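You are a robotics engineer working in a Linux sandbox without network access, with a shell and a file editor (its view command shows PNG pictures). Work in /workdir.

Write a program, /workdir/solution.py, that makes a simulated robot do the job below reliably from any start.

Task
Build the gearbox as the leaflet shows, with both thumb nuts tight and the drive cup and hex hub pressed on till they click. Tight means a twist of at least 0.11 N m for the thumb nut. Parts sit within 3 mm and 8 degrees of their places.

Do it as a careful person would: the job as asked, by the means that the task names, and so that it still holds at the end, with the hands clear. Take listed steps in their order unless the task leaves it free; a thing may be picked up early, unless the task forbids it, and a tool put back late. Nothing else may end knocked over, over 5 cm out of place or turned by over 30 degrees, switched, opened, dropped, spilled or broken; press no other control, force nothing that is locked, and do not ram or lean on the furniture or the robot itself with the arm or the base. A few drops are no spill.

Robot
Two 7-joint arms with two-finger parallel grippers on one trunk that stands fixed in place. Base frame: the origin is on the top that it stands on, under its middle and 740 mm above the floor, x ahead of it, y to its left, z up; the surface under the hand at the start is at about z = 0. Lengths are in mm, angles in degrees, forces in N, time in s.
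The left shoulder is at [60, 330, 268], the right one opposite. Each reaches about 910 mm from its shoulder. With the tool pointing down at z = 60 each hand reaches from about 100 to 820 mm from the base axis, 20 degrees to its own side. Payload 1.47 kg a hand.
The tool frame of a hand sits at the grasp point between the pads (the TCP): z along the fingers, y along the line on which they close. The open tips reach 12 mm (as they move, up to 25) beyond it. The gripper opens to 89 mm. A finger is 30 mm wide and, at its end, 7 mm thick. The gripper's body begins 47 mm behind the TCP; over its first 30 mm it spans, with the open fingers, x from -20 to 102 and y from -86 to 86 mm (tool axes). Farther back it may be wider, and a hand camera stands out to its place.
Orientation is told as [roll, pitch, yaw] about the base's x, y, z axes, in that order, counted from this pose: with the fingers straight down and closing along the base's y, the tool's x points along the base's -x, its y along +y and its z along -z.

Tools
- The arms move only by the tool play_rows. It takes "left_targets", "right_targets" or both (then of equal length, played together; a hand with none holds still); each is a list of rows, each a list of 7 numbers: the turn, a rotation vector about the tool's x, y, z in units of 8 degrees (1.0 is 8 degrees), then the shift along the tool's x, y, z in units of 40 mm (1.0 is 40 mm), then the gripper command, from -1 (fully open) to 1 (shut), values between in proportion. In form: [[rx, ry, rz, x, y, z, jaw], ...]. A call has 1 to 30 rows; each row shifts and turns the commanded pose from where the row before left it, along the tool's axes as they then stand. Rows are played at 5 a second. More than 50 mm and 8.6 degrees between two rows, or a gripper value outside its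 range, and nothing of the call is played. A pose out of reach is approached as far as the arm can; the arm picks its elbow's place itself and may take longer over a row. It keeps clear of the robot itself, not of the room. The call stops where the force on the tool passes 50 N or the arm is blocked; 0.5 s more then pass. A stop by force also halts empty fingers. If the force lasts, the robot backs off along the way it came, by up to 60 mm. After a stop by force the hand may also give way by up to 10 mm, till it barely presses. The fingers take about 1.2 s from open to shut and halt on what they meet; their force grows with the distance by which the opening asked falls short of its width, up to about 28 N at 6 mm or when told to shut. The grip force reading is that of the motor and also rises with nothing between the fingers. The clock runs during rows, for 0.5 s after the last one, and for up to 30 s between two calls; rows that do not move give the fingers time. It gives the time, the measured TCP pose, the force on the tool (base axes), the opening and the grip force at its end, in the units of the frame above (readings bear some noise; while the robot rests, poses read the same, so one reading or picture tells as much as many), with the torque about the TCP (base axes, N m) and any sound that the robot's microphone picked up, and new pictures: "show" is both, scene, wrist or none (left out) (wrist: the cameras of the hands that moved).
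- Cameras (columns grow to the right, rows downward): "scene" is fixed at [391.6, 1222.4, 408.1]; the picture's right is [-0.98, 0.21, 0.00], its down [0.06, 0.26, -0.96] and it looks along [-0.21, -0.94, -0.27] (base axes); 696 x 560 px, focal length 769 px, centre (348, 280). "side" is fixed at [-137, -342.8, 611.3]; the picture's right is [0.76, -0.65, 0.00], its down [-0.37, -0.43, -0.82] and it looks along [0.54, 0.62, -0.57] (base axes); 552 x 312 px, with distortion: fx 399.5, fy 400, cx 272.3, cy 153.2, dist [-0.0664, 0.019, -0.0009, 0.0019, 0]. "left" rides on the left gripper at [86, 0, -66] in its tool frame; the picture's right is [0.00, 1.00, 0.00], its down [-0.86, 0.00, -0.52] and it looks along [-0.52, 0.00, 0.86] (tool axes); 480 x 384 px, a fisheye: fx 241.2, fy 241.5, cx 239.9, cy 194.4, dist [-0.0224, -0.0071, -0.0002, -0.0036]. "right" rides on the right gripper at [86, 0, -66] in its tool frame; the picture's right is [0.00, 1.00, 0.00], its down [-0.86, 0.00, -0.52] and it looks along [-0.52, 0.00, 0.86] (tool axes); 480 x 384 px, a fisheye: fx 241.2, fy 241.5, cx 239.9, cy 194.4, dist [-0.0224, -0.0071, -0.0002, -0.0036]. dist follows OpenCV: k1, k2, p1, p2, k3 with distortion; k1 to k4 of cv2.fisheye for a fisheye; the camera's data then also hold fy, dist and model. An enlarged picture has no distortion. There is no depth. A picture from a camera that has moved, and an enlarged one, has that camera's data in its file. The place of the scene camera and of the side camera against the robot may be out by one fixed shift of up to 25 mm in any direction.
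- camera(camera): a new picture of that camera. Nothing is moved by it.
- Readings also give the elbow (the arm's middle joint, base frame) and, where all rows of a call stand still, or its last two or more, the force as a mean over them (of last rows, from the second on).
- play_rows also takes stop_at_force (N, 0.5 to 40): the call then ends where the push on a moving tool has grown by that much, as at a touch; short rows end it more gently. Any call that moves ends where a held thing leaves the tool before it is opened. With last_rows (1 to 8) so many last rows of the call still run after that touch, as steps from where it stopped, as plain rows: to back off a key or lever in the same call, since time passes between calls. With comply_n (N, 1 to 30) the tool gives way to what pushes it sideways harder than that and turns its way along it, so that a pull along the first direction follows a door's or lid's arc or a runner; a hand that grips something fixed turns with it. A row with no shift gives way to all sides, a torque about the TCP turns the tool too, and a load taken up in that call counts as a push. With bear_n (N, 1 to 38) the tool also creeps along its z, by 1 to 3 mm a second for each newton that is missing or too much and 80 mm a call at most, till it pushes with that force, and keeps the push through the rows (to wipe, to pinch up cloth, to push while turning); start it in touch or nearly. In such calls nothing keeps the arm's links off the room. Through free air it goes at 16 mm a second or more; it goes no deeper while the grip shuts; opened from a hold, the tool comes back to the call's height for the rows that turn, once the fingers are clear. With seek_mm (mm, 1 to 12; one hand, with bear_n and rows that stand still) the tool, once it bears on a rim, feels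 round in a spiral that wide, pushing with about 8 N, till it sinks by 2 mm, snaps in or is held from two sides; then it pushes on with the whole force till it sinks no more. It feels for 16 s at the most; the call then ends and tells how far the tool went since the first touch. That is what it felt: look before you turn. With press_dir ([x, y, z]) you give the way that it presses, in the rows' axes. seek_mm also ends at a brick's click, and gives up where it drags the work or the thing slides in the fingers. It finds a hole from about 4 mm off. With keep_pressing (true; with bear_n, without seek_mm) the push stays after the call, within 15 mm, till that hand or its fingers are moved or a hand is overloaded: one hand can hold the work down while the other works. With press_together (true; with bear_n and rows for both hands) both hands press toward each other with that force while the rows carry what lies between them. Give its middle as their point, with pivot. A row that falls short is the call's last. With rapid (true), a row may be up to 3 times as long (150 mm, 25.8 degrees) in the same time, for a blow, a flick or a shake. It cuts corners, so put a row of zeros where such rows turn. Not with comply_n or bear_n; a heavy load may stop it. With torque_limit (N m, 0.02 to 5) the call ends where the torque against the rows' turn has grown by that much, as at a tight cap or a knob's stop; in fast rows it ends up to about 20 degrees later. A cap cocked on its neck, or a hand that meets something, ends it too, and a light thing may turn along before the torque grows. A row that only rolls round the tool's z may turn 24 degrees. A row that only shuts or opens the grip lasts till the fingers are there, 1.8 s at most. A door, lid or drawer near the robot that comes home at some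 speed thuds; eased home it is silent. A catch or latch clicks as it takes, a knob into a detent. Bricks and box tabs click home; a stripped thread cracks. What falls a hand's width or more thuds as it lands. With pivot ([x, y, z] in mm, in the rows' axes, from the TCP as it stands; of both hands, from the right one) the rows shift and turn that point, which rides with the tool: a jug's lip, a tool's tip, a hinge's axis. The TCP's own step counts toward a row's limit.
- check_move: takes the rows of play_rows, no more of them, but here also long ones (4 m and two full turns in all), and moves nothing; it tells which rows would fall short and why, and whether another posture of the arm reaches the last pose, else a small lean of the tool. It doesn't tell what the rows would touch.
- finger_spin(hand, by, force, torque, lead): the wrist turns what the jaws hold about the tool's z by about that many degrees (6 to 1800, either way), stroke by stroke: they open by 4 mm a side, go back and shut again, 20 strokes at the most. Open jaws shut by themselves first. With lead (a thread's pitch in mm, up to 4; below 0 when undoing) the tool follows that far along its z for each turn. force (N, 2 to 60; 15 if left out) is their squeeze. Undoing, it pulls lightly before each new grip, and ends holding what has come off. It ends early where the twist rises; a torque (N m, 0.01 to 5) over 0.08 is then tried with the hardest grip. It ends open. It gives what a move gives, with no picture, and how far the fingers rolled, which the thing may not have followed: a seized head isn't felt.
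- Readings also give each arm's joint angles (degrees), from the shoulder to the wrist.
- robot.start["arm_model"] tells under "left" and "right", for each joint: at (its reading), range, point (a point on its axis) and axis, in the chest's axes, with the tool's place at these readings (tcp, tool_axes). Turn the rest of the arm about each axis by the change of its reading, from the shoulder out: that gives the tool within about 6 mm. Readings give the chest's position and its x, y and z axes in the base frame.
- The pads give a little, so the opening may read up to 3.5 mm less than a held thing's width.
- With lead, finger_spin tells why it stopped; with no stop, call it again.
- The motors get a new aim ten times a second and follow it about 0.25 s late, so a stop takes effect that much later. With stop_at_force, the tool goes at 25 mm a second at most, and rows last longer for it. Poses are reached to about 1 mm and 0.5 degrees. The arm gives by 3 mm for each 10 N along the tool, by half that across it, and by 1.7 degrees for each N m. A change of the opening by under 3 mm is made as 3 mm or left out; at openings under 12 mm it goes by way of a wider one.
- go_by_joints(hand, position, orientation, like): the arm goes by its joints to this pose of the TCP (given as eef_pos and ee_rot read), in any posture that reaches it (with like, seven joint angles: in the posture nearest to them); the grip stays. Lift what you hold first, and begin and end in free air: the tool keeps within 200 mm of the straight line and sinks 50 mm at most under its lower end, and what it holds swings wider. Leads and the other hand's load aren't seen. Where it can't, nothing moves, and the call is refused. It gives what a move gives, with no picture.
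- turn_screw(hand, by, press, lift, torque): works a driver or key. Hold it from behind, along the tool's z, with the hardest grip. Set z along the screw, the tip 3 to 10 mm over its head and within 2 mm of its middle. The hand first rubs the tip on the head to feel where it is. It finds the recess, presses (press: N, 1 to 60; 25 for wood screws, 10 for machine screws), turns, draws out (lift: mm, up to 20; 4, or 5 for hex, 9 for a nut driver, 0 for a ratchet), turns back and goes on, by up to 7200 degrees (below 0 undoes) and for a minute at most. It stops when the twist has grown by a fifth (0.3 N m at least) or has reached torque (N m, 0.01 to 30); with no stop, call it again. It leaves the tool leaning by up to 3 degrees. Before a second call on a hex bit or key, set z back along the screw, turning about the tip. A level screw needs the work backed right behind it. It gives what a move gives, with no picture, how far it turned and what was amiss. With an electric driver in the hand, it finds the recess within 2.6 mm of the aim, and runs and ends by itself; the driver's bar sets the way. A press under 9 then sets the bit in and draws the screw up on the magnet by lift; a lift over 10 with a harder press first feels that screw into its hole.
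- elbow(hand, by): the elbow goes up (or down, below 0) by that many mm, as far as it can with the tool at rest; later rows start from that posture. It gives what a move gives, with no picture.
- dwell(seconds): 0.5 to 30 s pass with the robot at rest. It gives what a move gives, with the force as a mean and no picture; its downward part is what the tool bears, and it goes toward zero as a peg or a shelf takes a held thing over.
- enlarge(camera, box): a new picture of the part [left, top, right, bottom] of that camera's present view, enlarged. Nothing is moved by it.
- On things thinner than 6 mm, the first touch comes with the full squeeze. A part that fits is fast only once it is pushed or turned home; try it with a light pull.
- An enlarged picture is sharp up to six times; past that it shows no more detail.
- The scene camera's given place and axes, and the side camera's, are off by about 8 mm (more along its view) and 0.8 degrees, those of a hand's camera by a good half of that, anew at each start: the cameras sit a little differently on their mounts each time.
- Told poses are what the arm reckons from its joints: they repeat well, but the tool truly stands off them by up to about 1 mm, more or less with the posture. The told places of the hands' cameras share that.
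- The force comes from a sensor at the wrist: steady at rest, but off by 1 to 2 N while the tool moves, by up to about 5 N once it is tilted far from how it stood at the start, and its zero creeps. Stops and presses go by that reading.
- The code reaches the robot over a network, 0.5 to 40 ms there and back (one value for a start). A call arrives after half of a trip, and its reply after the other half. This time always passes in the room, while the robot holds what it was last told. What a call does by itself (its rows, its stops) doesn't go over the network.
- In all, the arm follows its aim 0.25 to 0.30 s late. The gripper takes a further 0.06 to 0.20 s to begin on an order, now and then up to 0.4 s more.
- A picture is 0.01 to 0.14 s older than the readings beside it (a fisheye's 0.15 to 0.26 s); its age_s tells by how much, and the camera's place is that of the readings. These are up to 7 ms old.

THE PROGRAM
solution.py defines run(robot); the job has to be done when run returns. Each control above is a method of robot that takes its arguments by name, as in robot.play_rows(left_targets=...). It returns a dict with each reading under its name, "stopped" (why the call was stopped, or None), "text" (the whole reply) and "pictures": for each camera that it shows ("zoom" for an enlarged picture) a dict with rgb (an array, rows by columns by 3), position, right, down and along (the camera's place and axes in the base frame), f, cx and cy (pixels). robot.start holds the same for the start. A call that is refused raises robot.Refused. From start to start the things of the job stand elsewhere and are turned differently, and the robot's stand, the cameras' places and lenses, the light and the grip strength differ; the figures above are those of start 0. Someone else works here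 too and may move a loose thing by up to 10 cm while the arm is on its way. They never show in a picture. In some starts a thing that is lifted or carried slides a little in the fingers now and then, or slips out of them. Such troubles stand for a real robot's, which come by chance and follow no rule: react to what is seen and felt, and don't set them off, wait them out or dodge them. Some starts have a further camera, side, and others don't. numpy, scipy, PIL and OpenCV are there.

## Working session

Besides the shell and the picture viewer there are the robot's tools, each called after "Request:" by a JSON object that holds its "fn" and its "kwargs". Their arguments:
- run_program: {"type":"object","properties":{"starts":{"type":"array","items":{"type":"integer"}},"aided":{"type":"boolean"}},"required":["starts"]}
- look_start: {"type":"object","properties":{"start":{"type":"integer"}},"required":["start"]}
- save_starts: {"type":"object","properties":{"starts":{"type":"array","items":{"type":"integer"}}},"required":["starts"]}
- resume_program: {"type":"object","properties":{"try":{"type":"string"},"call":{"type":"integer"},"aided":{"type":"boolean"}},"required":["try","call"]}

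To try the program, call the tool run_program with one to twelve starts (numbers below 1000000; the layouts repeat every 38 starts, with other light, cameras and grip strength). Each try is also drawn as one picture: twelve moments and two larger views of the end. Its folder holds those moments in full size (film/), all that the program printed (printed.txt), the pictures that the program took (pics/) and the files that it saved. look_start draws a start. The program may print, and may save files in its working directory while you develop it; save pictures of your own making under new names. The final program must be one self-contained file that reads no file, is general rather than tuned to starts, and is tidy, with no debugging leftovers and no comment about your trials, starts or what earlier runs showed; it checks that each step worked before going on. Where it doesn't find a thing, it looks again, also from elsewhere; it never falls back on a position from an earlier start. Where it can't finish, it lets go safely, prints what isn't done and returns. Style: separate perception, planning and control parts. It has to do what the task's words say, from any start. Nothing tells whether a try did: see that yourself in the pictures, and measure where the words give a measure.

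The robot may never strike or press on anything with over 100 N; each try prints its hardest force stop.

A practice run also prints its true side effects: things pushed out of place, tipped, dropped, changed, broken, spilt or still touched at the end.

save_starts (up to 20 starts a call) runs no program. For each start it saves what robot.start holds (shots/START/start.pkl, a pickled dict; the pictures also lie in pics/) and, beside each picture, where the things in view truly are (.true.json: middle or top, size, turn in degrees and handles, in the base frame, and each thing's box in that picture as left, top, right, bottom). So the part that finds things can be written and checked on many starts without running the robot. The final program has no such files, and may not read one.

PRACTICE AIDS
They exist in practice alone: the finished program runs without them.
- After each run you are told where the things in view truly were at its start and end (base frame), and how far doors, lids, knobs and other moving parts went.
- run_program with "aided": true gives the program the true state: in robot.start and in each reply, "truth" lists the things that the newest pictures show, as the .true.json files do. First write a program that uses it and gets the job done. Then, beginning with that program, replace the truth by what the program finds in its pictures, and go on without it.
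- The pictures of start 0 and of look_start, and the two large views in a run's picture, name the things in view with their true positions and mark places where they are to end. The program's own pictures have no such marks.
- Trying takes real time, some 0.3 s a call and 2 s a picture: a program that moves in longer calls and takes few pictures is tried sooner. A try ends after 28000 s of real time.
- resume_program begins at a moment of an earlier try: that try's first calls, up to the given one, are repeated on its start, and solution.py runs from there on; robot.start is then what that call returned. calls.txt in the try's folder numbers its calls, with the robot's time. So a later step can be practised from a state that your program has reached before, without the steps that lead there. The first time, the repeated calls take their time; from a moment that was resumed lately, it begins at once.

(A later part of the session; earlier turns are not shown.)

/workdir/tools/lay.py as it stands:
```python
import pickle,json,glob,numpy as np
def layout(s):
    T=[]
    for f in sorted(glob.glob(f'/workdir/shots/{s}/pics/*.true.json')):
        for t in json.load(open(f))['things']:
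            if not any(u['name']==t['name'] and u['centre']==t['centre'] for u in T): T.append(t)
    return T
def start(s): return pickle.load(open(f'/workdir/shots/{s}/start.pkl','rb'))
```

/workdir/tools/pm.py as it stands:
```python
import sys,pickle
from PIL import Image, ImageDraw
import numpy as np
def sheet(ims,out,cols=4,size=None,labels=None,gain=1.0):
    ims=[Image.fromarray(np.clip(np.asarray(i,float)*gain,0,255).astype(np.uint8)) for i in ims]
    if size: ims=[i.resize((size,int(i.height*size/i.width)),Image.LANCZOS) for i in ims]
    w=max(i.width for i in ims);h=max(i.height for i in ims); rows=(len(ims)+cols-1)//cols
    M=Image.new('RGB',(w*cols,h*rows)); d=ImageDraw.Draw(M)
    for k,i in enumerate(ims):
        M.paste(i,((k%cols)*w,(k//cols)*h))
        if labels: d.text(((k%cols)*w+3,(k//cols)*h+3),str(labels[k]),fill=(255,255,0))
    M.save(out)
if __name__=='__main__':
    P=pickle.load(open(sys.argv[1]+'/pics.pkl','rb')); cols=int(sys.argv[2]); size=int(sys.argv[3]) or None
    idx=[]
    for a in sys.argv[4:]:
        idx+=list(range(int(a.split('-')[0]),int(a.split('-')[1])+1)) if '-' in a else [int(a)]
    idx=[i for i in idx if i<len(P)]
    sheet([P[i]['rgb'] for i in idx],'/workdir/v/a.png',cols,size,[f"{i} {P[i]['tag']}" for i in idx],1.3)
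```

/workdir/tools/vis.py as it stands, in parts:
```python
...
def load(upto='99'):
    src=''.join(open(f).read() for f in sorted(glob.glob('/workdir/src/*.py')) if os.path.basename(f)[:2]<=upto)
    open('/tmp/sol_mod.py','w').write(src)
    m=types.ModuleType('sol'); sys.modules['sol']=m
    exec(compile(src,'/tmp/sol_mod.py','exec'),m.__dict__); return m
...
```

Request:
{"fn": "run_program", "kwargs": {"starts": [0,1,2,3,5,12,16,22,25,31,36,37], "aided": true}}

```text
start 0: the program ran to its end; ended at 8 s after 13 calls; force stops 0; side effects: none; picture: runs/011_start0/film.png
truly, at the start (base frame, mm): gearbox base middle [304.0, 238.0, 27.0], turned -77.0 degrees; skate bearing middle [199.0, 475.0, 17.0], turned -66.0 degrees; skate bearing middle [216.0, 437.0, 17.0], turned -66.0 degrees; skate bearing middle [233.0, 398.0, 17.0], turned -66.0 degrees; skate bearing middle [237.0, 492.0, 17.0], turned -66.0 degrees; skate bearing middle [254.0, 454.0, 17.0], turned -66.0 degrees; skate bearing middle [271.0, 415.0, 17.0], turned -66.0 degrees; input gear middle [224.0, 185.0, 28.0], turned 62.0 degrees; cluster gear middle [390.0, 162.0, 21.0], turned 3.0 degrees; output gear middle [406.0, 245.0, 28.0], turned -132.0 degrees; gearbox cover middle [400.0, 378.0, 16.0], turned 10.0 degrees; thumb nut middle [558.0, -24.0, 7.0], turned 44.0 degrees; thumb nut middle [117.0, 134.0, 7.0], turned 76.0 degrees; drive cup middle [172.0, 337.0, 8.0], turned -54.0 degrees; hex hub middle [449.0, 100.0, 8.0], turned 61.0 degrees; bump stop middle [250.0, 765.0, 7.0], turned -90.0 degrees
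truly, at the end (base frame, mm): gearbox base middle [304.0, 238.0, 27.0], turned -77.0 degrees; skate bearing middle [199.0, 475.0, 17.0], turned -66.0 degrees; skate bearing middle [216.0, 437.0, 17.0], turned -66.0 degrees; skate bearing middle [233.0, 398.0, 17.0], turned -66.0 degrees; skate bearing middle [237.0, 492.0, 17.0], turned -66.0 degrees; skate bearing middle [254.0, 454.0, 17.0], turned -66.0 degrees; skate bearing middle [271.0, 415.0, 17.0], turned -66.0 degrees; input gear middle [224.0, 185.0, 28.0], turned 62.0 degrees; cluster gear middle [390.0, 162.0, 21.0], turned 3.0 degrees; output gear middle [406.0, 245.0, 28.0], turned -132.0 degrees; gearbox cover middle [400.0, 378.0, 16.0], turned 10.0 degrees; thumb nut middle [558.0, -24.0, 7.0], turned 44.0 degrees; thumb nut middle [117.0, 134.0, 7.0], turned 76.0 degrees; drive cup middle [172.0, 337.0, 8.0], turned -54.0 degrees; hex hub middle [449.0, 100.0, 8.0], turned 61.0 degrees; leaflet middle [618.0, 232.0, 133.0], turned -87.0 degrees
 go_by_ t=3.6 (4.9) r [399.8, -270.2, 369.5] [0.1, 0.2, 180.0] F [-0.1, -0.3, -0.1] T [0.04, -0.01, 0.0] w 88.7 0.1 q [9, -25, 1, 118, 0, 87, 10]  
     want [ 400. -270.  370.] [ 10. -25.   0. 118.   0.  87.  10.]
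 go_by_ t=6.5 (4.8) l [399.6, 269.5, 369.8] [-0.2, 0.0, 179.7] F [0.2, 0.0, 0.2] T [-0.01, 0.03, 0.0] w 88.7 0.0 q [9, -25, 1, 118, 0, 87, 10]  
     want [400. 270. 370.] [ 10. -25.   0. 118.   0.  87.  10.]
 dwell t=7.5 (2.4) l [399.9, 269.9, 369.9] [-0.1, 0.0, 179.9] F [0.08, -0.01, 0.11] T [-0.01, 0.01, 0.0] w 88.7 0.0 q   
  pic 0 wide 241.2
  pic 1 tile 215.0
  pic 2 tile 215.0
  pic 3 tile 210.2
  pic 4 tile 210.2
  pic 5 wide 241.2
  pic 6 tile 215.0
  pic 7 tile 215.0
  pic 8 tile 210.2
  pic 9 tile 210.2
WALL 9406.024370670319 9445.552533388138 2 2236

start 1: the program ran to its end; ended at 9 s after 13 calls; force stops 0; side effects: none; picture: runs/011_start1/film.png
truly, at the start (base frame, mm): gearbox base middle [295.0, 129.0, 27.0], turned -151.0 degrees; skate bearing middle [357.0, 352.0, 17.0], turned -85.0 degrees; skate bearing middle [360.0, 310.0, 17.0], turned -85.0 degrees; skate bearing middle [364.0, 268.0, 17.0], turned -85.0 degrees; skate bearing middle [398.0, 355.0, 17.0], turned -85.0 degrees; skate bearing middle [402.0, 313.0, 17.0], turned -85.0 degrees; skate bearing middle [406.0, 272.0, 17.0], turned -85.0 degrees; input gear middle [416.0, 188.0, 28.0], turned -123.0 degrees; cluster gear middle [189.0, -16.0, 20.0], turned -85.0 degrees; output gear middle [223.0, -211.0, 28.0], turned -154.0 degrees; gearbox cover middle [241.0, 396.0, 16.0], turned 6.0 degrees; thumb nut middle [324.0, -124.0, 7.0], turned 99.0 degrees; thumb nut middle [482.0, 251.0, 7.0], turned -23.0 degrees; drive cup middle [456.0, -47.0, 8.0], turned 5.0 degrees; hex hub middle [404.0, 10.0, 8.0], turned 51.0 degrees; leaflet middle [630.0, 94.0, 133.0], turned -89.0 degrees
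truly, at the end (base frame, mm): gearbox base middle [295.0, 129.0, 27.0], turned -151.0 degrees; skate bearing middle [357.0, 352.0, 17.0], turned -85.0 degrees; skate bearing middle [360.0, 310.0, 17.0], turned -85.0 degrees; skate bearing middle [364.0, 268.0, 17.0], turned -85.0 degrees; skate bearing middle [398.0, 355.0, 17.0], turned -85.0 degrees; skate bearing middle [402.0, 313.0, 17.0], turned -85.0 degrees; skate bearing middle [406.0, 272.0, 17.0], turned -85.0 degrees; input gear middle [416.0, 188.0, 28.0], turned -123.0 degrees; cluster gear middle [189.0, -16.0, 20.0], turned -85.0 degrees; output gear middle [223.0, -211.0, 28.0], turned -154.0 degrees; gearbox cover middle [241.0, 396.0, 16.0], turned 6.0 degrees; thumb nut middle [324.0, -124.0, 7.0], turned 99.0 degrees; thumb nut middle [482.0, 251.0, 7.0], turned -23.0 degrees; drive cup middle [456.0, -47.0, 8.0], turned 5.0 degrees; hex hub middle [404.0, 10.0, 8.0], turned 51.0 degrees; bearing rack middle [381.0, 312.0, 9.0], turned -85.0 degrees
 go_by_ t=3.7 (4.8) r [400.2, -270.3, 370.3] [0.1, 0.0, 179.9] F [0.3, 0.1, 0.1] T [-0.01, 0.04, 0.0] w 88.9 0.1 q [9, -25, 1, 118, 0, 87, 10]  
     want [ 400. -270.  370.] [ 10. -25.   0. 118.   0.  87.  10.]
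 go_by_ t=7.5 (6.3) l [399.5, 269.6, 370.9] [-0.1, 0.0, -180.0] F [0.2, -0.2, -0.3] T [0.02, 0.03, -0.01] w 88.9 0.1 q [9, -25, 1, 118, 0, 87, 10]  
     want [400. 270. 370.] [ 10. -25.   0. 118.  -0.  87.  10.]
 dwell t=8.5 (2.0) l [399.5, 269.6, 370.6] [-0.1, 0.0, -179.9] F [0.0, -0.17, -0.26] T [0.04, 0.02, -0.01] w 88.9 0.1 q   
  pic 0 wide 241.2
  pic 1 tile 215.0
  pic 2 tile 215.0
  pic 3 tile 210.2
  pic 4 tile 210.2
  pic 5 wide 241.2
  pic 6 tile 215.0
  pic 7 tile 215.0
  pic 8 tile 210.2
  pic 9 tile 210.2
WALL 9498.37154173851 9531.498013019562 2 2314

start 2: the program ran to its end; ended at 8 s after 13 calls; force stops 0; side effects: none; picture: runs/011_start2/film.png
truly, at the start (base frame, mm): gearbox base middle [245.0, -178.0, 27.0], turned 10.0 degrees; skate bearing middle [250.0, 100.0, 17.0], turned -107.0 degrees; skate bearing middle [238.0, 60.0, 17.0], turned -107.0 degrees; skate bearing middle [225.0, 20.0, 17.0], turned -107.0 degrees; skate bearing middle [290.0, 88.0, 17.0], turned -107.0 degrees; skate bearing middle [278.0, 48.0, 17.0], turned -107.0 degrees; skate bearing middle [266.0, 8.0, 17.0], turned -107.0 degrees; input gear middle [424.0, -233.0, 28.0], turned 73.0 degrees; cluster gear middle [347.0, -322.0, 21.0], turned -75.0 degrees; output gear middle [257.0, -439.0, 28.0], turned -58.0 degrees; gearbox cover middle [418.0, -75.0, 16.0], turned 61.0 degrees; thumb nut middle [351.0, -191.0, 7.0], turned 116.0 degrees; thumb nut middle [58.0, -203.0, 7.0], turned -35.0 degrees; drive cup middle [422.0, -332.0, 8.0], turned 79.0 degrees; hex hub middle [319.0, -498.0, 8.0], turned -85.0 degrees; leaflet middle [596.0, -270.0, 133.0], turned -90.0 degrees
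truly, at the end (base frame, mm): gearbox base middle [245.0, -178.0, 27.0], turned 10.0 degrees; skate bearing middle [250.0, 100.0, 17.0], turned -107.0 degrees; skate bearing middle [238.0, 60.0, 17.0], turned -107.0 degrees; skate bearing middle [225.0, 20.0, 17.0], turned -107.0 degrees; skate bearing middle [290.0, 88.0, 17.0], turned -107.0 degrees; skate bearing middle [278.0, 48.0, 17.0], turned -107.0 degrees; skate bearing middle [266.0, 8.0, 17.0], turned -107.0 degrees; input gear middle [424.0, -233.0, 28.0], turned 73.0 degrees; cluster gear middle [347.0, -322.0, 21.0], turned -75.0 degrees; output gear middle [257.0, -439.0, 28.0], turned -58.0 degrees; gearbox cover middle [418.0, -75.0, 16.0], turned 61.0 degrees; thumb nut middle [351.0, -191.0, 7.0], turned 116.0 degrees; thumb nut middle [58.0, -203.0, 7.0], turned -35.0 degrees; drive cup middle [422.0, -332.0, 8.0], turned 79.0 degrees; hex hub middle [319.0, -498.0, 8.0], turned -85.0 degrees; leaflet middle [596.0, -270.0, 133.0], turned -90.0 degrees
 go_by_ t=3.5 (5.2) l [399.8, 270.3, 369.4] [0.1, -0.1, -179.8] F [-0.4, -0.1, 0.3] T [0.01, -0.05, -0.01] w 88.9 0.2 q [8, -25, 1, 118, 0, 87, 10]  
     want [400. 270. 370.] [ 10. -25.   0. 118.  -0.  87.  10.]
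 go_by_ t=6.9 (4.3) r [399.6, -269.6, 370.6] [0.2, 0.1, -179.9] F [-0.4, 0.0, 0.0] T [0.0, -0.06, 0.0] w 88.9 0.0 q [9, -25, 1, 118, 0, 87, 10]  
     want [ 400. -270.  370.] [ 10. -25.   0. 118.  -0.  87.  10.]
 dwell t=8.0 (2.8) r [399.7, -269.7, 370.4] [0.2, 0.1, 180.0] F [-0.37, 0.05, 0.07] T [-0.01, -0.05, 0.0] w 88.9 0.0 q   
  pic 0 wide 241.2
  pic 1 tile 215.0
  pic 2 tile 215.0
  pic 3 tile 210.2
  pic 4 tile 210.2
  pic 5 wide 241.2
  pic 6 tile 215.0
  pic 7 tile 215.0
  pic 8 tile 210.2
  pic 9 tile 210.2
WALL 9456.663296222687 9494.419983386993 2 2287

start 3: the program ran to its end; ended at 9 s after 13 calls; force stops 0; side effects: none; picture: runs/011_start3/film.png
truly, at the start (base frame, mm): gearbox base middle [271.0, 96.0, 27.0], turned -115.0 degrees; skate bearing middle [120.0, 249.0, 17.0], turned -89.0 degrees; skate bearing middle [121.0, 207.0, 17.0], turned -89.0 degrees; skate bearing middle [122.0, 165.0, 17.0], turned -89.0 degrees; skate bearing middle [162.0, 250.0, 17.0], turned -89.0 degrees; skate bearing middle [163.0, 208.0, 17.0], turned -89.0 degrees; skate bearing middle [164.0, 166.0, 17.0], turned -89.0 degrees; input gear middle [81.0, 38.0, 28.0], turned -112.0 degrees; cluster gear middle [12.0, 149.0, 21.0], turned -88.0 degrees; output gear middle [309.0, -275.0, 28.0], turned 113.0 degrees; gearbox cover middle [335.0, 297.0, 16.0], turned -84.0 degrees; thumb nut middle [323.0, -191.0, 7.0], turned -80.0 degrees; thumb nut middle [347.0, -21.0, 7.0], turned 28.0 degrees; drive cup middle [33.0, -139.0, 8.0], turned -94.0 degrees; hex hub middle [298.0, -142.0, 8.0], turned -156.0 degrees; leaflet middle [529.0, 34.0, 133.0], turned -91.0 degrees
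truly, at the end (base frame, mm): gearbox base middle [271.0, 96.0, 27.0], turned -115.0 degrees; skate bearing middle [120.0, 249.0, 17.0], turned -89.0 degrees; skate bearing middle [121.0, 207.0, 17.0], turned -89.0 degrees; skate bearing middle [122.0, 165.0, 17.0], turned -89.0 degrees; skate bearing middle [162.0, 250.0, 17.0], turned -89.0 degrees; skate bearing middle [163.0, 208.0, 17.0], turned -89.0 degrees; skate bearing middle [164.0, 166.0, 17.0], turned -89.0 degrees; input gear middle [81.0, 38.0, 28.0], turned -112.0 degrees; cluster gear middle [12.0, 149.0, 21.0], turned -88.0 degrees; output gear middle [309.0, -275.0, 28.0], turned 113.0 degrees; gearbox cover middle [335.0, 297.0, 16.0], turned -84.0 degrees; thumb nut middle [323.0, -191.0, 7.0], turned -80.0 degrees; thumb nut middle [347.0, -21.0, 7.0], turned 28.0 degrees; drive cup middle [33.0, -139.0, 8.0], turned -94.0 degrees; hex hub middle [298.0, -142.0, 8.0], turned -156.0 degrees; leaflet middle [529.0, 34.0, 133.0], turned -91.0 degrees
 go_by_ t=3.9 (5.5) r [399.6, -270.2, 370.4] [-0.2, 0.1, -179.8] F [0.0, 0.1, -0.1] T [-0.01, 0.0, 0.01] w 88.8 0.0 q [8, -25, 2, 118, 1, 87, 9]  
     want [ 400. -270.  370.] [ 10. -25.   0. 118.   0.  87.  10.]
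 go_by_ t=8.0 (5.9) l [400.4, 270.0, 369.8] [0.0, 0.1, -179.8] F [-0.2, 0.0, -0.1] T [-0.01, -0.04, 0.01] w 88.8 0.1 q [9, -25, 0, 118, 0, 87, 10]  
     want [400. 270. 370.] [ 10. -25.   0. 118.   0.  87.  10.]
 dwell t=9.0 (2.5) l [400.4, 270.0, 369.6] [0.0, 0.1, -179.9] F [-0.08, 0.07, -0.14] T [-0.01, -0.02, 0.01] w 88.8 0.1 q   
  pic 0 wide 241.2
  pic 1 tile 215.0
  pic 2 tile 215.0
  pic 3 tile 210.2
  pic 4 tile 210.2
  pic 5 wide 241.2
  pic 6 tile 215.0
  pic 7 tile 215.0
  pic 8 tile 210.2
  pic 9 tile 210.2
WALL 9457.498533725739 9496.99850654602 2 2304

start 5: the program ran to its end; ended at 8 s after 13 calls; force stops 0; side effects: none; picture: runs/011_start5/film.png
truly, at the start (base frame, mm): gearbox base middle [383.0, -478.0, 27.0], turned -107.0 degrees; skate bearing middle [211.0, 82.0, 17.0], turned -115.0 degrees; skate bearing middle [193.0, 44.0, 17.0], turned -115.0 degrees; skate bearing middle [175.0, 6.0, 17.0], turned -115.0 degrees; skate bearing middle [249.0, 64.0, 17.0], turned -115.0 degrees; skate bearing middle [231.0, 26.0, 17.0], turned -115.0 degrees; skate bearing middle [213.0, -12.0, 17.0], turned -115.0 degrees; input gear middle [148.0, -399.0, 28.0], turned 12.0 degrees; cluster gear middle [390.0, -180.0, 21.0], turned -96.0 degrees; output gear middle [221.0, -151.0, 28.0], turned -91.0 degrees; gearbox cover middle [380.0, -80.0, 16.0], turned -162.0 degrees; thumb nut middle [332.0, -347.0, 7.0], turned -133.0 degrees; thumb nut middle [168.0, -92.0, 7.0], turned 127.0 degrees; drive cup middle [486.0, -287.0, 8.0], turned 176.0 degrees; hex hub middle [465.0, -223.0, 8.0], turned 132.0 degrees; leaflet middle [619.0, -220.0, 133.0], turned -90.0 degrees
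truly, at the end (base frame, mm): gearbox base middle [383.0, -478.0, 27.0], turned -107.0 degrees; skate bearing middle [211.0, 82.0, 17.0], turned -115.0 degrees; skate bearing middle [193.0, 44.0, 17.0], turned -115.0 degrees; skate bearing middle [175.0, 6.0, 17.0], turned -115.0 degrees; skate bearing middle [249.0, 64.0, 17.0], turned -115.0 degrees; skate bearing middle [231.0, 26.0, 17.0], turned -115.0 degrees; skate bearing middle [213.0, -12.0, 17.0], turned -115.0 degrees; input gear middle [148.0, -399.0, 28.0], turned 12.0 degrees; cluster gear middle [390.0, -180.0, 21.0], turned -96.0 degrees; output gear middle [221.0, -151.0, 28.0], turned -91.0 degrees; gearbox cover middle [380.0, -80.0, 16.0], turned -162.0 degrees; thumb nut middle [332.0, -347.0, 7.0], turned -133.0 degrees; thumb nut middle [168.0, -92.0, 7.0], turned 127.0 degrees; drive cup middle [486.0, -287.0, 8.0], turned 176.0 degrees; hex hub middle [465.0, -223.0, 8.0], turned 132.0 degrees; rod end middle [360.0, 280.0, 27.0], turned -90.0 degrees
 go_by_ t=3.5 (6.0) l [400.3, 270.0, 369.9] [-0.2, 0.0, -179.8] F [0.2, -0.2, 0.3] T [0.03, 0.03, 0.0] w 88.9 0.1 q [9, -25, 1, 118, 0, 87, 10]  
     want [400. 270. 370.] [ 10. -25.   0. 118.   0.  87.  10.]
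 go_by_ t=6.8 (4.1) r [400.1, -270.3, 370.0] [-0.2, 0.1, -179.8] F [0.4, -0.3, -0.4] T [0.04, 0.05, 0.0] w 88.9 0.1 q [9, -25, 0, 118, 0, 87, 10]  
     want [ 400. -270.  370.] [ 10. -25.   0. 118.   0.  87.  10.]
 dwell t=7.8 (2.6) r [400.0, -270.4, 370.0] [-0.2, 0.2, -179.9] F [0.41, -0.41, -0.4] T [0.06, 0.06, 0.01] w 88.9 0.1 q   
  pic 0 wide 241.2
  pic 1 tile 215.0
  pic 2 tile 215.0
  pic 3 tile 210.2
  pic 4 tile 210.2
  pic 5 wide 241.2
  pic 6 tile 215.0
  pic 7 tile 215.0
  pic 8 tile 210.2
  pic 9 tile 210.2
WALL 9507.345915317535 9541.280883312225 2 2353

start 12: the program ran to its end; ended at 8 s after 13 calls; force stops 0; side effects: none; picture: runs/011_start12/film.png
truly, at the start (base frame, mm): gearbox base middle [120.0, 36.0, 27.0], turned 84.0 degrees; skate bearing middle [234.0, 62.0, 17.0], turned -90.0 degrees; skate bearing middle [234.0, 20.0, 17.0], turned -90.0 degrees; skate bearing middle [234.0, -22.0, 17.0], turned -90.0 degrees; skate bearing middle [276.0, 62.0, 17.0], turned -90.0 degrees; skate bearing middle [276.0, 20.0, 17.0], turned -90.0 degrees; skate bearing middle [276.0, -22.0, 17.0], turned -90.0 degrees; input gear middle [205.0, -180.0, 28.0], turned 139.0 degrees; cluster gear middle [351.0, -72.0, 21.0], turned -170.0 degrees; output gear middle [414.0, -355.0, 28.0], turned -72.0 degrees; gearbox cover middle [439.0, -62.0, 16.0], turned 99.0 degrees; thumb nut middle [262.0, -175.0, 7.0], turned -171.0 degrees; thumb nut middle [422.0, -442.0, 7.0], turned -92.0 degrees; drive cup middle [110.0, -414.0, 8.0], turned 17.0 degrees; hex hub middle [278.0, -508.0, 8.0], turned -154.0 degrees; gear rack middle [245.0, -355.0, 6.0], turned -90.0 degrees
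truly, at the end (base frame, mm): gearbox base middle [120.0, 36.0, 27.0], turned 84.0 degrees; skate bearing middle [234.0, 62.0, 17.0], turned -90.0 degrees; skate bearing middle [234.0, 20.0, 17.0], turned -90.0 degrees; skate bearing middle [234.0, -22.0, 17.0], turned -90.0 degrees; skate bearing middle [276.0, 62.0, 17.0], turned -90.0 degrees; skate bearing middle [276.0, 20.0, 17.0], turned -90.0 degrees; skate bearing middle [276.0, -22.0, 17.0], turned -90.0 degrees; input gear middle [205.0, -180.0, 28.0], turned 139.0 degrees; cluster gear middle [351.0, -72.0, 21.0], turned -170.0 degrees; output gear middle [414.0, -355.0, 28.0], turned -72.0 degrees; gearbox cover middle [439.0, -62.0, 16.0], turned 99.0 degrees; thumb nut middle [262.0, -175.0, 7.0], turned -171.0 degrees; thumb nut middle [422.0, -442.0, 7.0], turned -92.0 degrees; drive cup middle [110.0, -414.0, 8.0], turned 17.0 degrees; hex hub middle [278.0, -508.0, 8.0], turned -154.0 degrees; rod end middle [360.0, 280.0, 27.0], turned -90.0 degrees
 go_by_ t=3.7 (5.2) l [399.5, 269.7, 369.3] [0.0, 0.0, 179.8] F [-0.1, -0.3, -0.1] T [0.05, 0.01, -0.01] w 88.8 0.1 q [8, -25, 2, 118, 1, 87, 9]  
     want [400. 270. 370.] [ 10. -25.   0. 118.   0.  87.  10.]
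 go_by_ t=7.1 (5.3) r [400.2, -270.3, 369.7] [0.0, -0.1, -179.9] F [-0.1, 0.0, 0.3] T [0.0, -0.02, -0.01] w 88.8 0.1 q [9, -25, 0, 118, 0, 87, 10]  
     want [ 400. -270.  370.] [ 10. -25.   0. 118.  -0.  87.  10.]
 dwell t=8.1 (2.4) r [400.2, -270.4, 369.5] [0.0, -0.1, 180.0] F [-0.08, -0.12, 0.23] T [0.01, -0.03, -0.01] w 88.8 0.1 q   
  pic 0 wide 241.2
  pic 1 tile 215.0
  pic 2 tile 215.0
  pic 3 tile 210.2
  pic 4 tile 210.2
  pic 5 wide 241.2
  pic 6 tile 215.0
  pic 7 tile 215.0
  pic 8 tile 210.2
  pic 9 tile 210.2
WALL 9509.98920416832 9543.378638267517 2 2374

start 16: the program ran to its end; ended at 8 s after 13 calls; force stops 0; side effects: none; picture: runs/011_start16/film.png
truly, at the start (base frame, mm): gearbox base middle [322.0, 470.0, 27.0], turned 90.0 degrees; skate bearing middle [162.0, 555.0, 17.0], turned -90.0 degrees; skate bearing middle [163.0, 513.0, 17.0], turned -90.0 degrees; skate bearing middle [163.0, 471.0, 17.0], turned -90.0 degrees; skate bearing middle [204.0, 555.0, 17.0], turned -90.0 degrees; skate bearing middle [205.0, 513.0, 17.0], turned -90.0 degrees; skate bearing middle [205.0, 471.0, 17.0], turned -90.0 degrees; input gear middle [403.0, 124.0, 28.0], turned 39.0 degrees; cluster gear middle [237.0, 365.0, 21.0], turned -84.0 degrees; output gear middle [63.0, 180.0, 28.0], turned -105.0 degrees; gearbox cover middle [378.0, 300.0, 16.0], turned 75.0 degrees; thumb nut middle [455.0, 56.0, 7.0], turned 128.0 degrees; thumb nut middle [274.0, 277.0, 7.0], turned -11.0 degrees; drive cup middle [139.0, 404.0, 8.0], turned -145.0 degrees; hex hub middle [406.0, 32.0, 8.0], turned -67.0 degrees; short spring middle [265.0, 780.0, 9.0], turned -90.0 degrees
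truly, at the end (base frame, mm): gearbox base middle [322.0, 470.0, 27.0], turned 90.0 degrees; skate bearing middle [162.0, 555.0, 17.0], turned -90.0 degrees; skate bearing middle [163.0, 513.0, 17.0], turned -90.0 degrees; skate bearing middle [163.0, 471.0, 17.0], turned -90.0 degrees; skate bearing middle [204.0, 555.0, 17.0], turned -90.0 degrees; skate bearing middle [205.0, 513.0, 17.0], turned -90.0 degrees; skate bearing middle [205.0, 471.0, 17.0], turned -90.0 degrees; input gear middle [403.0, 124.0, 28.0], turned 39.0 degrees; cluster gear middle [237.0, 365.0, 21.0], turned -84.0 degrees; output gear middle [63.0, 180.0, 28.0], turned -105.0 degrees; gearbox cover middle [378.0, 300.0, 16.0], turned 75.0 degrees; thumb nut middle [455.0, 56.0, 7.0], turned 128.0 degrees; thumb nut middle [274.0, 277.0, 7.0], turned -11.0 degrees; drive cup middle [139.0, 404.0, 8.0], turned -145.0 degrees; hex hub middle [406.0, 32.0, 8.0], turned -67.0 degrees; filament spool middle [584.0, -332.0, 96.0], turned 50.0 degrees
 go_by_ t=3.5 (4.1) r [399.6, -270.1, 370.4] [0.1, -0.1, 179.8] F [0.0, -0.1, -0.1] T [0.01, 0.0, 0.01] w 88.8 0.1 q [9, -25, 1, 118, 0, 87, 10]  
     want [ 400. -270.  370.] [ 10. -25.   0. 118.   0.  87.  10.]
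 go_by_ t=6.3 (4.4) l [399.7, 270.3, 370.2] [0.1, 0.0, 179.9] F [0.2, 0.2, 0.2] T [-0.04, 0.03, 0.0] w 88.8 0.2 q [9, -25, 0, 118, 0, 87, 10]  
     want [400. 270. 370.] [ 10. -25.   0. 118.  -0.  87.  10.]
 dwell t=7.4 (2.6) l [399.9, 270.7, 370.0] [0.1, 0.0, -179.9] F [0.2, 0.37, 0.26] T [-0.06, 0.02, 0.0] w 88.8 0.0 q   
  pic 0 wide 241.2
  pic 1 tile 215.0
  pic 2 tile 215.0
  pic 3 tile 210.2
  pic 4 tile 210.2
  pic 5 wide 241.2
  pic 6 tile 215.0
  pic 7 tile 215.0
  pic 8 tile 210.2
  pic 9 tile 210.2
WALL 9455.229506015778 9489.350934505463 2 2279

start 22: the program ran to its end; ended at 8 s after 13 calls; force stops 0; side effects: none; picture: runs/011_start22/film.png
truly, at the start (base frame, mm): gearbox base middle [180.0, 398.0, 27.0], turned -94.0 degrees; skate bearing middle [271.0, 503.0, 17.0], turned -103.0 degrees; skate bearing middle [262.0, 462.0, 17.0], turned -103.0 degrees; skate bearing middle [253.0, 421.0, 17.0], turned -103.0 degrees; skate bearing middle [312.0, 494.0, 17.0], turned -103.0 degrees; skate bearing middle [303.0, 453.0, 17.0], turned -103.0 degrees; skate bearing middle [294.0, 412.0, 17.0], turned -103.0 degrees; input gear middle [246.0, -94.0, 28.0], turned -119.0 degrees; cluster gear middle [460.0, 126.0, 21.0], turned 28.0 degrees; output gear middle [414.0, 209.0, 28.0], turned 61.0 degrees; gearbox cover middle [309.0, 287.0, 16.0], turned 70.0 degrees; thumb nut middle [445.0, 286.0, 7.0], turned 65.0 degrees; thumb nut middle [96.0, 150.0, 7.0], turned 118.0 degrees; drive cup middle [331.0, 105.0, 8.0], turned -172.0 degrees; hex hub middle [463.0, 38.0, 8.0], turned 50.0 degrees; bump stop middle [250.0, 765.0, 7.0], turned -90.0 degrees
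truly, at the end (base frame, mm): gearbox base middle [180.0, 398.0, 27.0], turned -94.0 degrees; skate bearing middle [271.0, 503.0, 17.0], turned -103.0 degrees; skate bearing middle [262.0, 462.0, 17.0], turned -103.0 degrees; skate bearing middle [253.0, 421.0, 17.0], turned -103.0 degrees; skate bearing middle [312.0, 494.0, 17.0], turned -103.0 degrees; skate bearing middle [303.0, 453.0, 17.0], turned -103.0 degrees; skate bearing middle [294.0, 412.0, 17.0], turned -103.0 degrees; input gear middle [246.0, -94.0, 28.0], turned -119.0 degrees; cluster gear middle [460.0, 126.0, 21.0], turned 28.0 degrees; output gear middle [414.0, 209.0, 28.0], turned 61.0 degrees; gearbox cover middle [309.0, 287.0, 16.0], turned 70.0 degrees; thumb nut middle [445.0, 286.0, 7.0], turned 65.0 degrees; thumb nut middle [96.0, 150.0, 7.0], turned 118.0 degrees; drive cup middle [331.0, 105.0, 8.0], turned -172.0 degrees; hex hub middle [463.0, 38.0, 8.0], turned 50.0 degrees; filament spool middle [584.0, -432.0, 96.0], turned 50.0 degrees
 go_by_ t=3.5 (6.1) r [399.8, -270.1, 370.0] [-0.1, 0.1, -179.9] F [0.0, -0.1, -0.1] T [0.02, 0.0, 0.01] w 88.7 0.1 q [8, -25, 1, 118, 1, 87, 9]  
     want [ 400. -270.  370.] [ 10. -25.   0. 118.  -0.  87.  10.]
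 go_by_ t=6.2 (5.7) l [399.6, 269.6, 370.3] [-0.1, -0.1, 179.9] F [0.2, -0.4, -0.5] T [0.06, 0.0, -0.01] w 88.7 0.0 q [10, -25, 0, 118, 0, 87, 10]  
     want [400. 270. 370.] [ 10. -25.   0. 118.   0.  87.  10.]
 dwell t=7.2 (2.3) l [399.5, 269.9, 370.3] [0.1, 0.2, 179.9] F [-0.17, -0.07, -0.07] T [0.02, -0.02, 0.0] w 88.7 0.0 q   
  pic 0 wide 241.2
  pic 1 tile 215.0
  pic 2 tile 215.0
  pic 3 tile 210.2
  pic 4 tile 210.2
  pic 5 wide 241.2
  pic 6 tile 215.0
  pic 7 tile 215.0
  pic 8 tile 210.2
  pic 9 tile 210.2
WALL 9400.439525842667 9441.10700392723 2 2212

start 25: the program ran to its end; ended at 9 s after 13 calls; force stops 0; side effects: none; picture: runs/011_start25/film.png
truly, at the start (base frame, mm): gearbox base middle [188.0, 37.0, 27.0], turned -91.0 degrees; skate bearing middle [207.0, 273.0, 17.0], turned -83.0 degrees; skate bearing middle [213.0, 231.0, 17.0], turned -83.0 degrees; skate bearing middle [218.0, 189.0, 17.0], turned -83.0 degrees; skate bearing middle [249.0, 278.0, 17.0], turned -83.0 degrees; skate bearing middle [254.0, 236.0, 17.0], turned -83.0 degrees; skate bearing middle [260.0, 195.0, 17.0], turned -83.0 degrees; input gear middle [437.0, -182.0, 28.0], turned 38.0 degrees; cluster gear middle [381.0, -123.0, 21.0], turned 163.0 degrees; output gear middle [496.0, -214.0, 28.0], turned -84.0 degrees; gearbox cover middle [400.0, 257.0, 16.0], turned -106.0 degrees; thumb nut middle [445.0, 51.0, 7.0], turned -9.0 degrees; thumb nut middle [448.0, -111.0, 7.0], turned 78.0 degrees; drive cup middle [402.0, 34.0, 8.0], turned 5.0 degrees; hex hub middle [338.0, -2.0, 8.0], turned 173.0 degrees; leaflet middle [601.0, 55.0, 133.0], turned -96.0 degrees
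truly, at the end (base frame, mm): gearbox base middle [188.0, 37.0, 27.0], turned -91.0 degrees; skate bearing middle [207.0, 273.0, 17.0], turned -83.0 degrees; skate bearing middle [213.0, 231.0, 17.0], turned -83.0 degrees; skate bearing middle [218.0, 189.0, 17.0], turned -83.0 degrees; skate bearing middle [249.0, 278.0, 17.0], turned -83.0 degrees; skate bearing middle [254.0, 236.0, 17.0], turned -83.0 degrees; skate bearing middle [260.0, 195.0, 17.0], turned -83.0 degrees; input gear middle [437.0, -182.0, 28.0], turned 38.0 degrees; cluster gear middle [381.0, -123.0, 21.0], turned 163.0 degrees; output gear middle [496.0, -214.0, 28.0], turned -84.0 degrees; gearbox cover middle [400.0, 257.0, 16.0], turned -106.0 degrees; thumb nut middle [445.0, 51.0, 7.0], turned -9.0 degrees; thumb nut middle [448.0, -111.0, 7.0], turned 78.0 degrees; drive cup middle [402.0, 34.0, 8.0], turned 5.0 degrees; hex hub middle [338.0, -2.0, 8.0], turned 173.0 degrees; rod end middle [360.0, 480.0, 27.0], turned -90.0 degrees
 go_by_ t=3.7 (4.9) r [400.0, -269.7, 369.8] [-0.1, 0.1, -179.9] F [0.1, -0.4, 0.3] T [0.06, 0.03, 0.01] w 88.7 0.2 q [11, -25, -1, 118, 0, 87, 10]  
     want [ 400. -270.  370.] [ 10. -25.   0. 118.  -0.  87.  10.]
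 go_by_ t=7.6 (6.2) l [399.7, 270.0, 369.5] [0.0, 0.2, -179.8] F [0.0, 0.1, 0.0] T [-0.02, -0.01, 0.0] w 88.7 0.1 q [9, -25, 1, 118, 0, 87, 10]  
     want [400. 270. 370.] [ 10. -25.   0. 118.  -0.  87.  10.]
 dwell t=8.6 (2.3) l [399.7, 269.9, 369.5] [0.0, 0.2, -179.9] F [-0.01, 0.01, -0.06] T [0.0, -0.01, 0.0] w 88.7 0.0 q   
  pic 0 wide 241.2
  pic 1 tile 215.0
  pic 2 tile 215.0
  pic 3 tile 210.2
  pic 4 tile 210.2
  pic 5 wide 241.2
  pic 6 tile 215.0
  pic 7 tile 215.0
  pic 8 tile 210.2
  pic 9 tile 210.2
WALL 9405.506077289581 9443.841548204422 2 2228

start 31: the program ran to its end; ended at 8 s after 13 calls; force stops 0; side effects: none; picture: runs/011_start31/film.png
truly, at the start (base frame, mm): gearbox base middle [315.0, 358.0, 27.0], turned -101.0 degrees; skate bearing middle [174.0, 554.0, 17.0], turned -117.0 degrees; skate bearing middle [155.0, 516.0, 17.0], turned -117.0 degrees; skate bearing middle [136.0, 479.0, 17.0], turned -117.0 degrees; skate bearing middle [212.0, 534.0, 17.0], turned -117.0 degrees; skate bearing middle [192.0, 497.0, 17.0], turned -117.0 degrees; skate bearing middle [173.0, 460.0, 17.0], turned -117.0 degrees; input gear middle [310.0, 216.0, 28.0], turned 100.0 degrees; cluster gear middle [154.0, 262.0, 21.0], turned -56.0 degrees; output gear middle [394.0, 232.0, 28.0], turned 55.0 degrees; gearbox cover middle [332.0, 592.0, 16.0], turned -71.0 degrees; thumb nut middle [365.0, 151.0, 7.0], turned -58.0 degrees; thumb nut middle [314.0, -10.0, 7.0], turned -100.0 degrees; drive cup middle [105.0, 157.0, 8.0], turned -155.0 degrees; hex hub middle [429.0, 346.0, 8.0], turned -88.0 degrees; leaflet middle [622.0, 287.0, 133.0], turned -92.0 degrees
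truly, at the end (base frame, mm): gearbox base middle [315.0, 358.0, 27.0], turned -101.0 degrees; skate bearing middle [174.0, 554.0, 17.0], turned -117.0 degrees; skate bearing middle [155.0, 516.0, 17.0], turned -117.0 degrees; skate bearing middle [136.0, 479.0, 17.0], turned -117.0 degrees; skate bearing middle [212.0, 534.0, 17.0], turned -117.0 degrees; skate bearing middle [192.0, 497.0, 17.0], turned -117.0 degrees; skate bearing middle [173.0, 460.0, 17.0], turned -117.0 degrees; input gear middle [310.0, 216.0, 28.0], turned 100.0 degrees; cluster gear middle [154.0, 262.0, 21.0], turned -56.0 degrees; output gear middle [394.0, 232.0, 28.0], turned 55.0 degrees; gearbox cover middle [332.0, 592.0, 16.0], turned -71.0 degrees; thumb nut middle [365.0, 151.0, 7.0], turned -58.0 degrees; thumb nut middle [314.0, -10.0, 7.0], turned -100.0 degrees; drive cup middle [105.0, 157.0, 8.0], turned -155.0 degrees; hex hub middle [429.0, 346.0, 8.0], turned -88.0 degrees; filament spool middle [584.0, -332.0, 96.0], turned 50.0 degrees
 go_by_ t=3.6 (4.2) r [399.2, -269.7, 370.0] [0.0, 0.0, 180.0] F [0.2, 0.2, 0.1] T [-0.03, 0.03, 0.0] w 88.8 0.0 q [9, -25, 1, 118, 0, 87, 10]  
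     want [ 400. -270.  370.] [ 10. -25.   0. 118.   0.  87.  10.]
 go_by_ t=6.4 (4.0) l [400.1, 269.6, 370.1] [0.0, 0.1, 180.0] F [0.3, 0.0, 0.3] T [0.0, 0.04, -0.01] w 88.8 0.0 q [10, -25, 0, 118, 0, 87, 10]  
     want [400. 270. 370.] [ 10. -25.   0. 118.  -0.  87.  10.]
 dwell t=7.5 (2.2) l [400.3, 270.0, 370.0] [0.0, 0.1, -179.9] F [0.23, -0.04, -0.03] T [0.0, 0.05, 0.0] w 88.8 0.0 q   
  pic 0 wide 241.2
  pic 1 tile 215.0
  pic 2 tile 215.0
  pic 3 tile 210.2
  pic 4 tile 210.2
  pic 5 wide 241.2
  pic 6 tile 215.0
  pic 7 tile 215.0
  pic 8 tile 210.2
  pic 9 tile 210.2
WALL 9454.01810503006 9489.368546962738 2 2262

start 36: the program ran to its end; ended at 8 s after 13 calls; force stops 0; side effects: none; picture: runs/011_start36/film.png
truly, at the start (base frame, mm): gearbox base middle [214.0, -54.0, 27.0], turned -156.0 degrees; skate bearing middle [197.0, 140.0, 17.0], turned -74.0 degrees; skate bearing middle [209.0, 99.0, 17.0], turned -74.0 degrees; skate bearing middle [221.0, 59.0, 17.0], turned -74.0 degrees; skate bearing middle [237.0, 152.0, 17.0], turned -74.0 degrees; skate bearing middle [249.0, 111.0, 17.0], turned -74.0 degrees; skate bearing middle [261.0, 71.0, 17.0], turned -74.0 degrees; input gear middle [308.0, -277.0, 28.0], turned 35.0 degrees; cluster gear middle [84.0, -206.0, 21.0], turned -20.0 degrees; output gear middle [268.0, -451.0, 28.0], turned 109.0 degrees; gearbox cover middle [392.0, -152.0, 16.0], turned 47.0 degrees; thumb nut middle [389.0, -438.0, 7.0], turned 25.0 degrees; thumb nut middle [341.0, -333.0, 7.0], turned -172.0 degrees; drive cup middle [298.0, -371.0, 8.0], turned 37.0 degrees; hex hub middle [326.0, 36.0, 8.0], turned 17.0 degrees; leaflet middle [579.0, -162.0, 133.0], turned -90.0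 degrees
truly, at the end (base frame, mm): gearbox base middle [214.0, -54.0, 27.0], turned -156.0 degrees; skate bearing middle [197.0, 140.0, 17.0], turned -74.0 degrees; skate bearing middle [209.0, 99.0, 17.0], turned -74.0 degrees; skate bearing middle [221.0, 59.0, 17.0], turned -74.0 degrees; skate bearing middle [237.0, 152.0, 17.0], turned -74.0 degrees; skate bearing middle [249.0, 111.0, 17.0], turned -74.0 degrees; skate bearing middle [261.0, 71.0, 17.0], turned -74.0 degrees; input gear middle [308.0, -277.0, 28.0], turned 35.0 degrees; cluster gear middle [84.0, -206.0, 21.0], turned -20.0 degrees; output gear middle [268.0, -451.0, 28.0], turned 109.0 degrees; gearbox cover middle [392.0, -152.0, 16.0], turned 47.0 degrees; thumb nut middle [389.0, -438.0, 7.0], turned 25.0 degrees; thumb nut middle [341.0, -333.0, 7.0], turned -172.0 degrees; drive cup middle [298.0, -371.0, 8.0], turned 37.0 degrees; hex hub middle [326.0, 36.0, 8.0], turned 17.0 degrees; leaflet middle [579.0, -162.0, 133.0], turned -90.0 degrees
 go_by_ t=3.5 (4.7) l [399.9, 269.6, 370.2] [0.3, -0.2, 179.9] F [0.1, -0.3, 0.0] T [0.04, 0.02, 0.0] w 88.8 0.1 q [8, -25, 1, 118, 1, 87, 9]  
     want [400. 270. 370.] [ 10. -25.   0. 118.   0.  87.  10.]
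 go_by_ t=6.9 (4.8) r [400.0, -270.4, 369.9] [-0.1, 0.0, -180.0] F [0.1, 0.2, 0.1] T [-0.02, 0.01, -0.01] w 88.8 0.0 q [9, -25, 0, 118, 0, 87, 10]  
     want [ 400. -270.  370.] [ 10. -25.   0. 118.  -0.  87.  10.]
 dwell t=7.9 (2.4) r [399.9, -270.5, 370.0] [-0.1, 0.0, 179.9] F [-0.03, 0.13, 0.12] T [-0.02, -0.02, 0.0] w 88.8 0.0 q   
  pic 0 wide 241.2
  pic 1 tile 215.0
  pic 2 tile 215.0
  pic 3 tile 210.2
  pic 4 tile 210.2
  pic 5 wide 241.2
  pic 6 tile 215.0
  pic 7 tile 215.0
  pic 8 tile 210.2
  pic 9 tile 210.2
WALL 9404.67518377304 9441.523166418076 2 2220

start 37: the program ran to its end; ended at 9 s after 13 calls; force stops 0; side effects: none; picture: runs/011_start37/film.png
truly, at the start (base frame, mm): gearbox base middle [160.0, -49.0, 27.0], turned -172.0 degrees; skate bearing middle [172.0, 242.0, 17.0], turned -98.0 degrees; skate bearing middle [166.0, 201.0, 17.0], turned -98.0 degrees; skate bearing middle [160.0, 159.0, 17.0], turned -98.0 degrees; skate bearing middle [213.0, 236.0, 17.0], turned -98.0 degrees; skate bearing middle [207.0, 195.0, 17.0], turned -98.0 degrees; skate bearing middle [202.0, 153.0, 17.0], turned -98.0 degrees; input gear middle [160.0, 63.0, 28.0], turned 11.0 degrees; cluster gear middle [383.0, -243.0, 21.0], turned 12.0 degrees; output gear middle [292.0, -210.0, 28.0], turned -103.0 degrees; gearbox cover middle [338.0, 190.0, 16.0], turned -8.0 degrees; thumb nut middle [94.0, 168.0, 7.0], turned -47.0 degrees; thumb nut middle [309.0, 72.0, 7.0], turned -91.0 degrees; drive cup middle [266.0, 0.0, 8.0], turned -9.0 degrees; hex hub middle [408.0, 12.0, 8.0], turned -145.0 degrees; leaflet middle [554.0, -81.0, 133.0], turned -89.0 degrees
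truly, at the end (base frame, mm): gearbox base middle [160.0, -49.0, 27.0], turned -172.0 degrees; skate bearing middle [172.0, 242.0, 17.0], turned -98.0 degrees; skate bearing middle [166.0, 201.0, 17.0], turned -98.0 degrees; skate bearing middle [160.0, 159.0, 17.0], turned -98.0 degrees; skate bearing middle [213.0, 236.0, 17.0], turned -98.0 degrees; skate bearing middle [207.0, 195.0, 17.0], turned -98.0 degrees; skate bearing middle [202.0, 153.0, 17.0], turned -98.0 degrees; input gear middle [160.0, 63.0, 28.0], turned 11.0 degrees; cluster gear middle [383.0, -243.0, 21.0], turned 12.0 degrees; output gear middle [292.0, -210.0, 28.0], turned -103.0 degrees; gearbox cover middle [338.0, 190.0, 16.0], turned -8.0 degrees; thumb nut middle [94.0, 168.0, 7.0], turned -47.0 degrees; thumb nut middle [309.0, 72.0, 7.0], turned -91.0 degrees; drive cup middle [266.0, 0.0, 8.0], turned -9.0 degrees; hex hub middle [408.0, 12.0, 8.0], turned -145.0 degrees; leaflet middle [554.0, -81.0, 133.0], turned -89.0 degrees
 go_by_ t=3.7 (6.4) r [400.0, -270.0, 369.9] [-0.1, -0.1, 180.0] F [-0.4, -0.1, 0.1] T [0.01, -0.04, 0.0] w 88.8 0.0 q [11, -25, -1, 118, 0, 87, 10]  
     want [ 400. -270.  370.] [ 10. -25.   0. 118.  -0.  87.  10.]
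 go_by_ t=7.7 (4.8) l [400.0, 270.2, 370.0] [0.0, 0.0, -179.9] F [0.1, -0.3, 0.0] T [0.06, 0.02, 0.0] w 88.8 0.1 q [8, -25, 1, 118, 1, 87, 10]  
     want [400. 270. 370.] [ 10. -25.   0. 118.   0.  87.  10.]
 dwell t=8.7 (2.6) l [400.1, 270.2, 369.9] [0.0, 0.0, 180.0] F [0.01, -0.29, -0.07] T [0.07, 0.01, 0.0] w 88.8 0.0 q   
  pic 0 wide 241.2
  pic 1 tile 215.0
  pic 2 tile 215.0
  pic 3 tile 210.2
  pic 4 tile 210.2
  pic 5 wide 241.2
  pic 6 tile 215.0
  pic 7 tile 215.0
  pic 8 tile 210.2
  pic 9 tile 210.2
WALL 9504.440093040466 9539.609560012817 2 2340
```

```bash
cd /workdir; grep -H 'WALL\|REFUSED' runs/0[12]*/printed.txt; cut -c1-200 runs/011*/printed.txt | head -8
```

```text
runs/011_start0/printed.txt:WALL 9406.024370670319 9445.552533388138 2 2236
runs/011_start1/printed.txt:WALL 9498.37154173851 9531.498013019562 2 2314
runs/011_start12/printed.txt:WALL 9509.98920416832 9543.378638267517 2 2374
runs/011_start16/printed.txt:WALL 9455.229506015778 9489.350934505463 2 2279
runs/011_start2/printed.txt:WALL 9456.663296222687 9494.419983386993 2 2287
runs/011_start22/printed.txt:WALL 9400.439525842667 9441.10700392723 2 2212
runs/011_start25/printed.txt:WALL 9405.506077289581 9443.841548204422 2 2228
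runs/011_start3/printed.txt:WALL 9457.498533725739 9496.99850654602 2 2304
runs/011_start31/printed.txt:WALL 9454.01810503006 9489.368546962738 2 2262
runs/011_start36/printed.txt:WALL 9404.67518377304 9441.523166418076 2 2220
runs/011_start37/printed.txt:WALL 9504.440093040466 9539.609560012817 2 2340
runs/011_start5/printed.txt:WALL 9507.345915317535 9541.280883312225 2 2353
 go_by_ t=3.6 (4.9) r [399.8, -270.2, 369.5] [0.1, 0.2, 180.0] F [-0.1, -0.3, -0.1] T [0.04, -0.01, 0.0] w 88.7 0.1 q [9, -25, 1, 118, 0, 87, 10]  
     want [ 400. -270.  370.] [ 10. -25.   0. 118.   0.  87.  10.]
 go_by_ t=6.5 (4.8) l [399.6, 269.5, 369.8] [-0.2, 0.0, 179.7] F [0.2, 0.0, 0.2] T [-0.01, 0.03, 0.0] w 88.7 0.0 q [9, -25, 1, 118, 0, 87, 10]  
     want [400. 270. 370.] [ 10. -25.   0. 118.   0.  87.  10.]
 dwell t=7.5 (2.4) l [399.9, 269.9, 369.9] [-0.1, 0.0, 179.9] F [0.08, -0.01, 0.11] T [-0.01, 0.01, 0.0] w 88.7 0.0 q   
  pic 0 wide 241.2
  pic 1 tile 215.0
  pic 2 tile 215.0
```

```bash
cd /workdir
python - <<'EOF'
import sys,pickle; sys.path.insert(0,'tools')
from pm import sheet
ims=[];lab=[]
for s in (0,2,3,12,25,31):
    P=pickle.load(open(f'runs/011_start{s}/pics.pkl','rb')); ims+=[P[0]['rgb'],P[5]['rgb']]; lab+=[f'{s} L',f'{s} R']
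sheet(ims,'v/a.png',4,None,lab)
P=pickle.load(open(f'runs/011_start3/pics.pkl','rb')); sheet([P[i]['rgb'] for i in (1,2,6,7,3,4,8,9)],'v/b.png',4,400)
EOF
```

```text
(no output)
```

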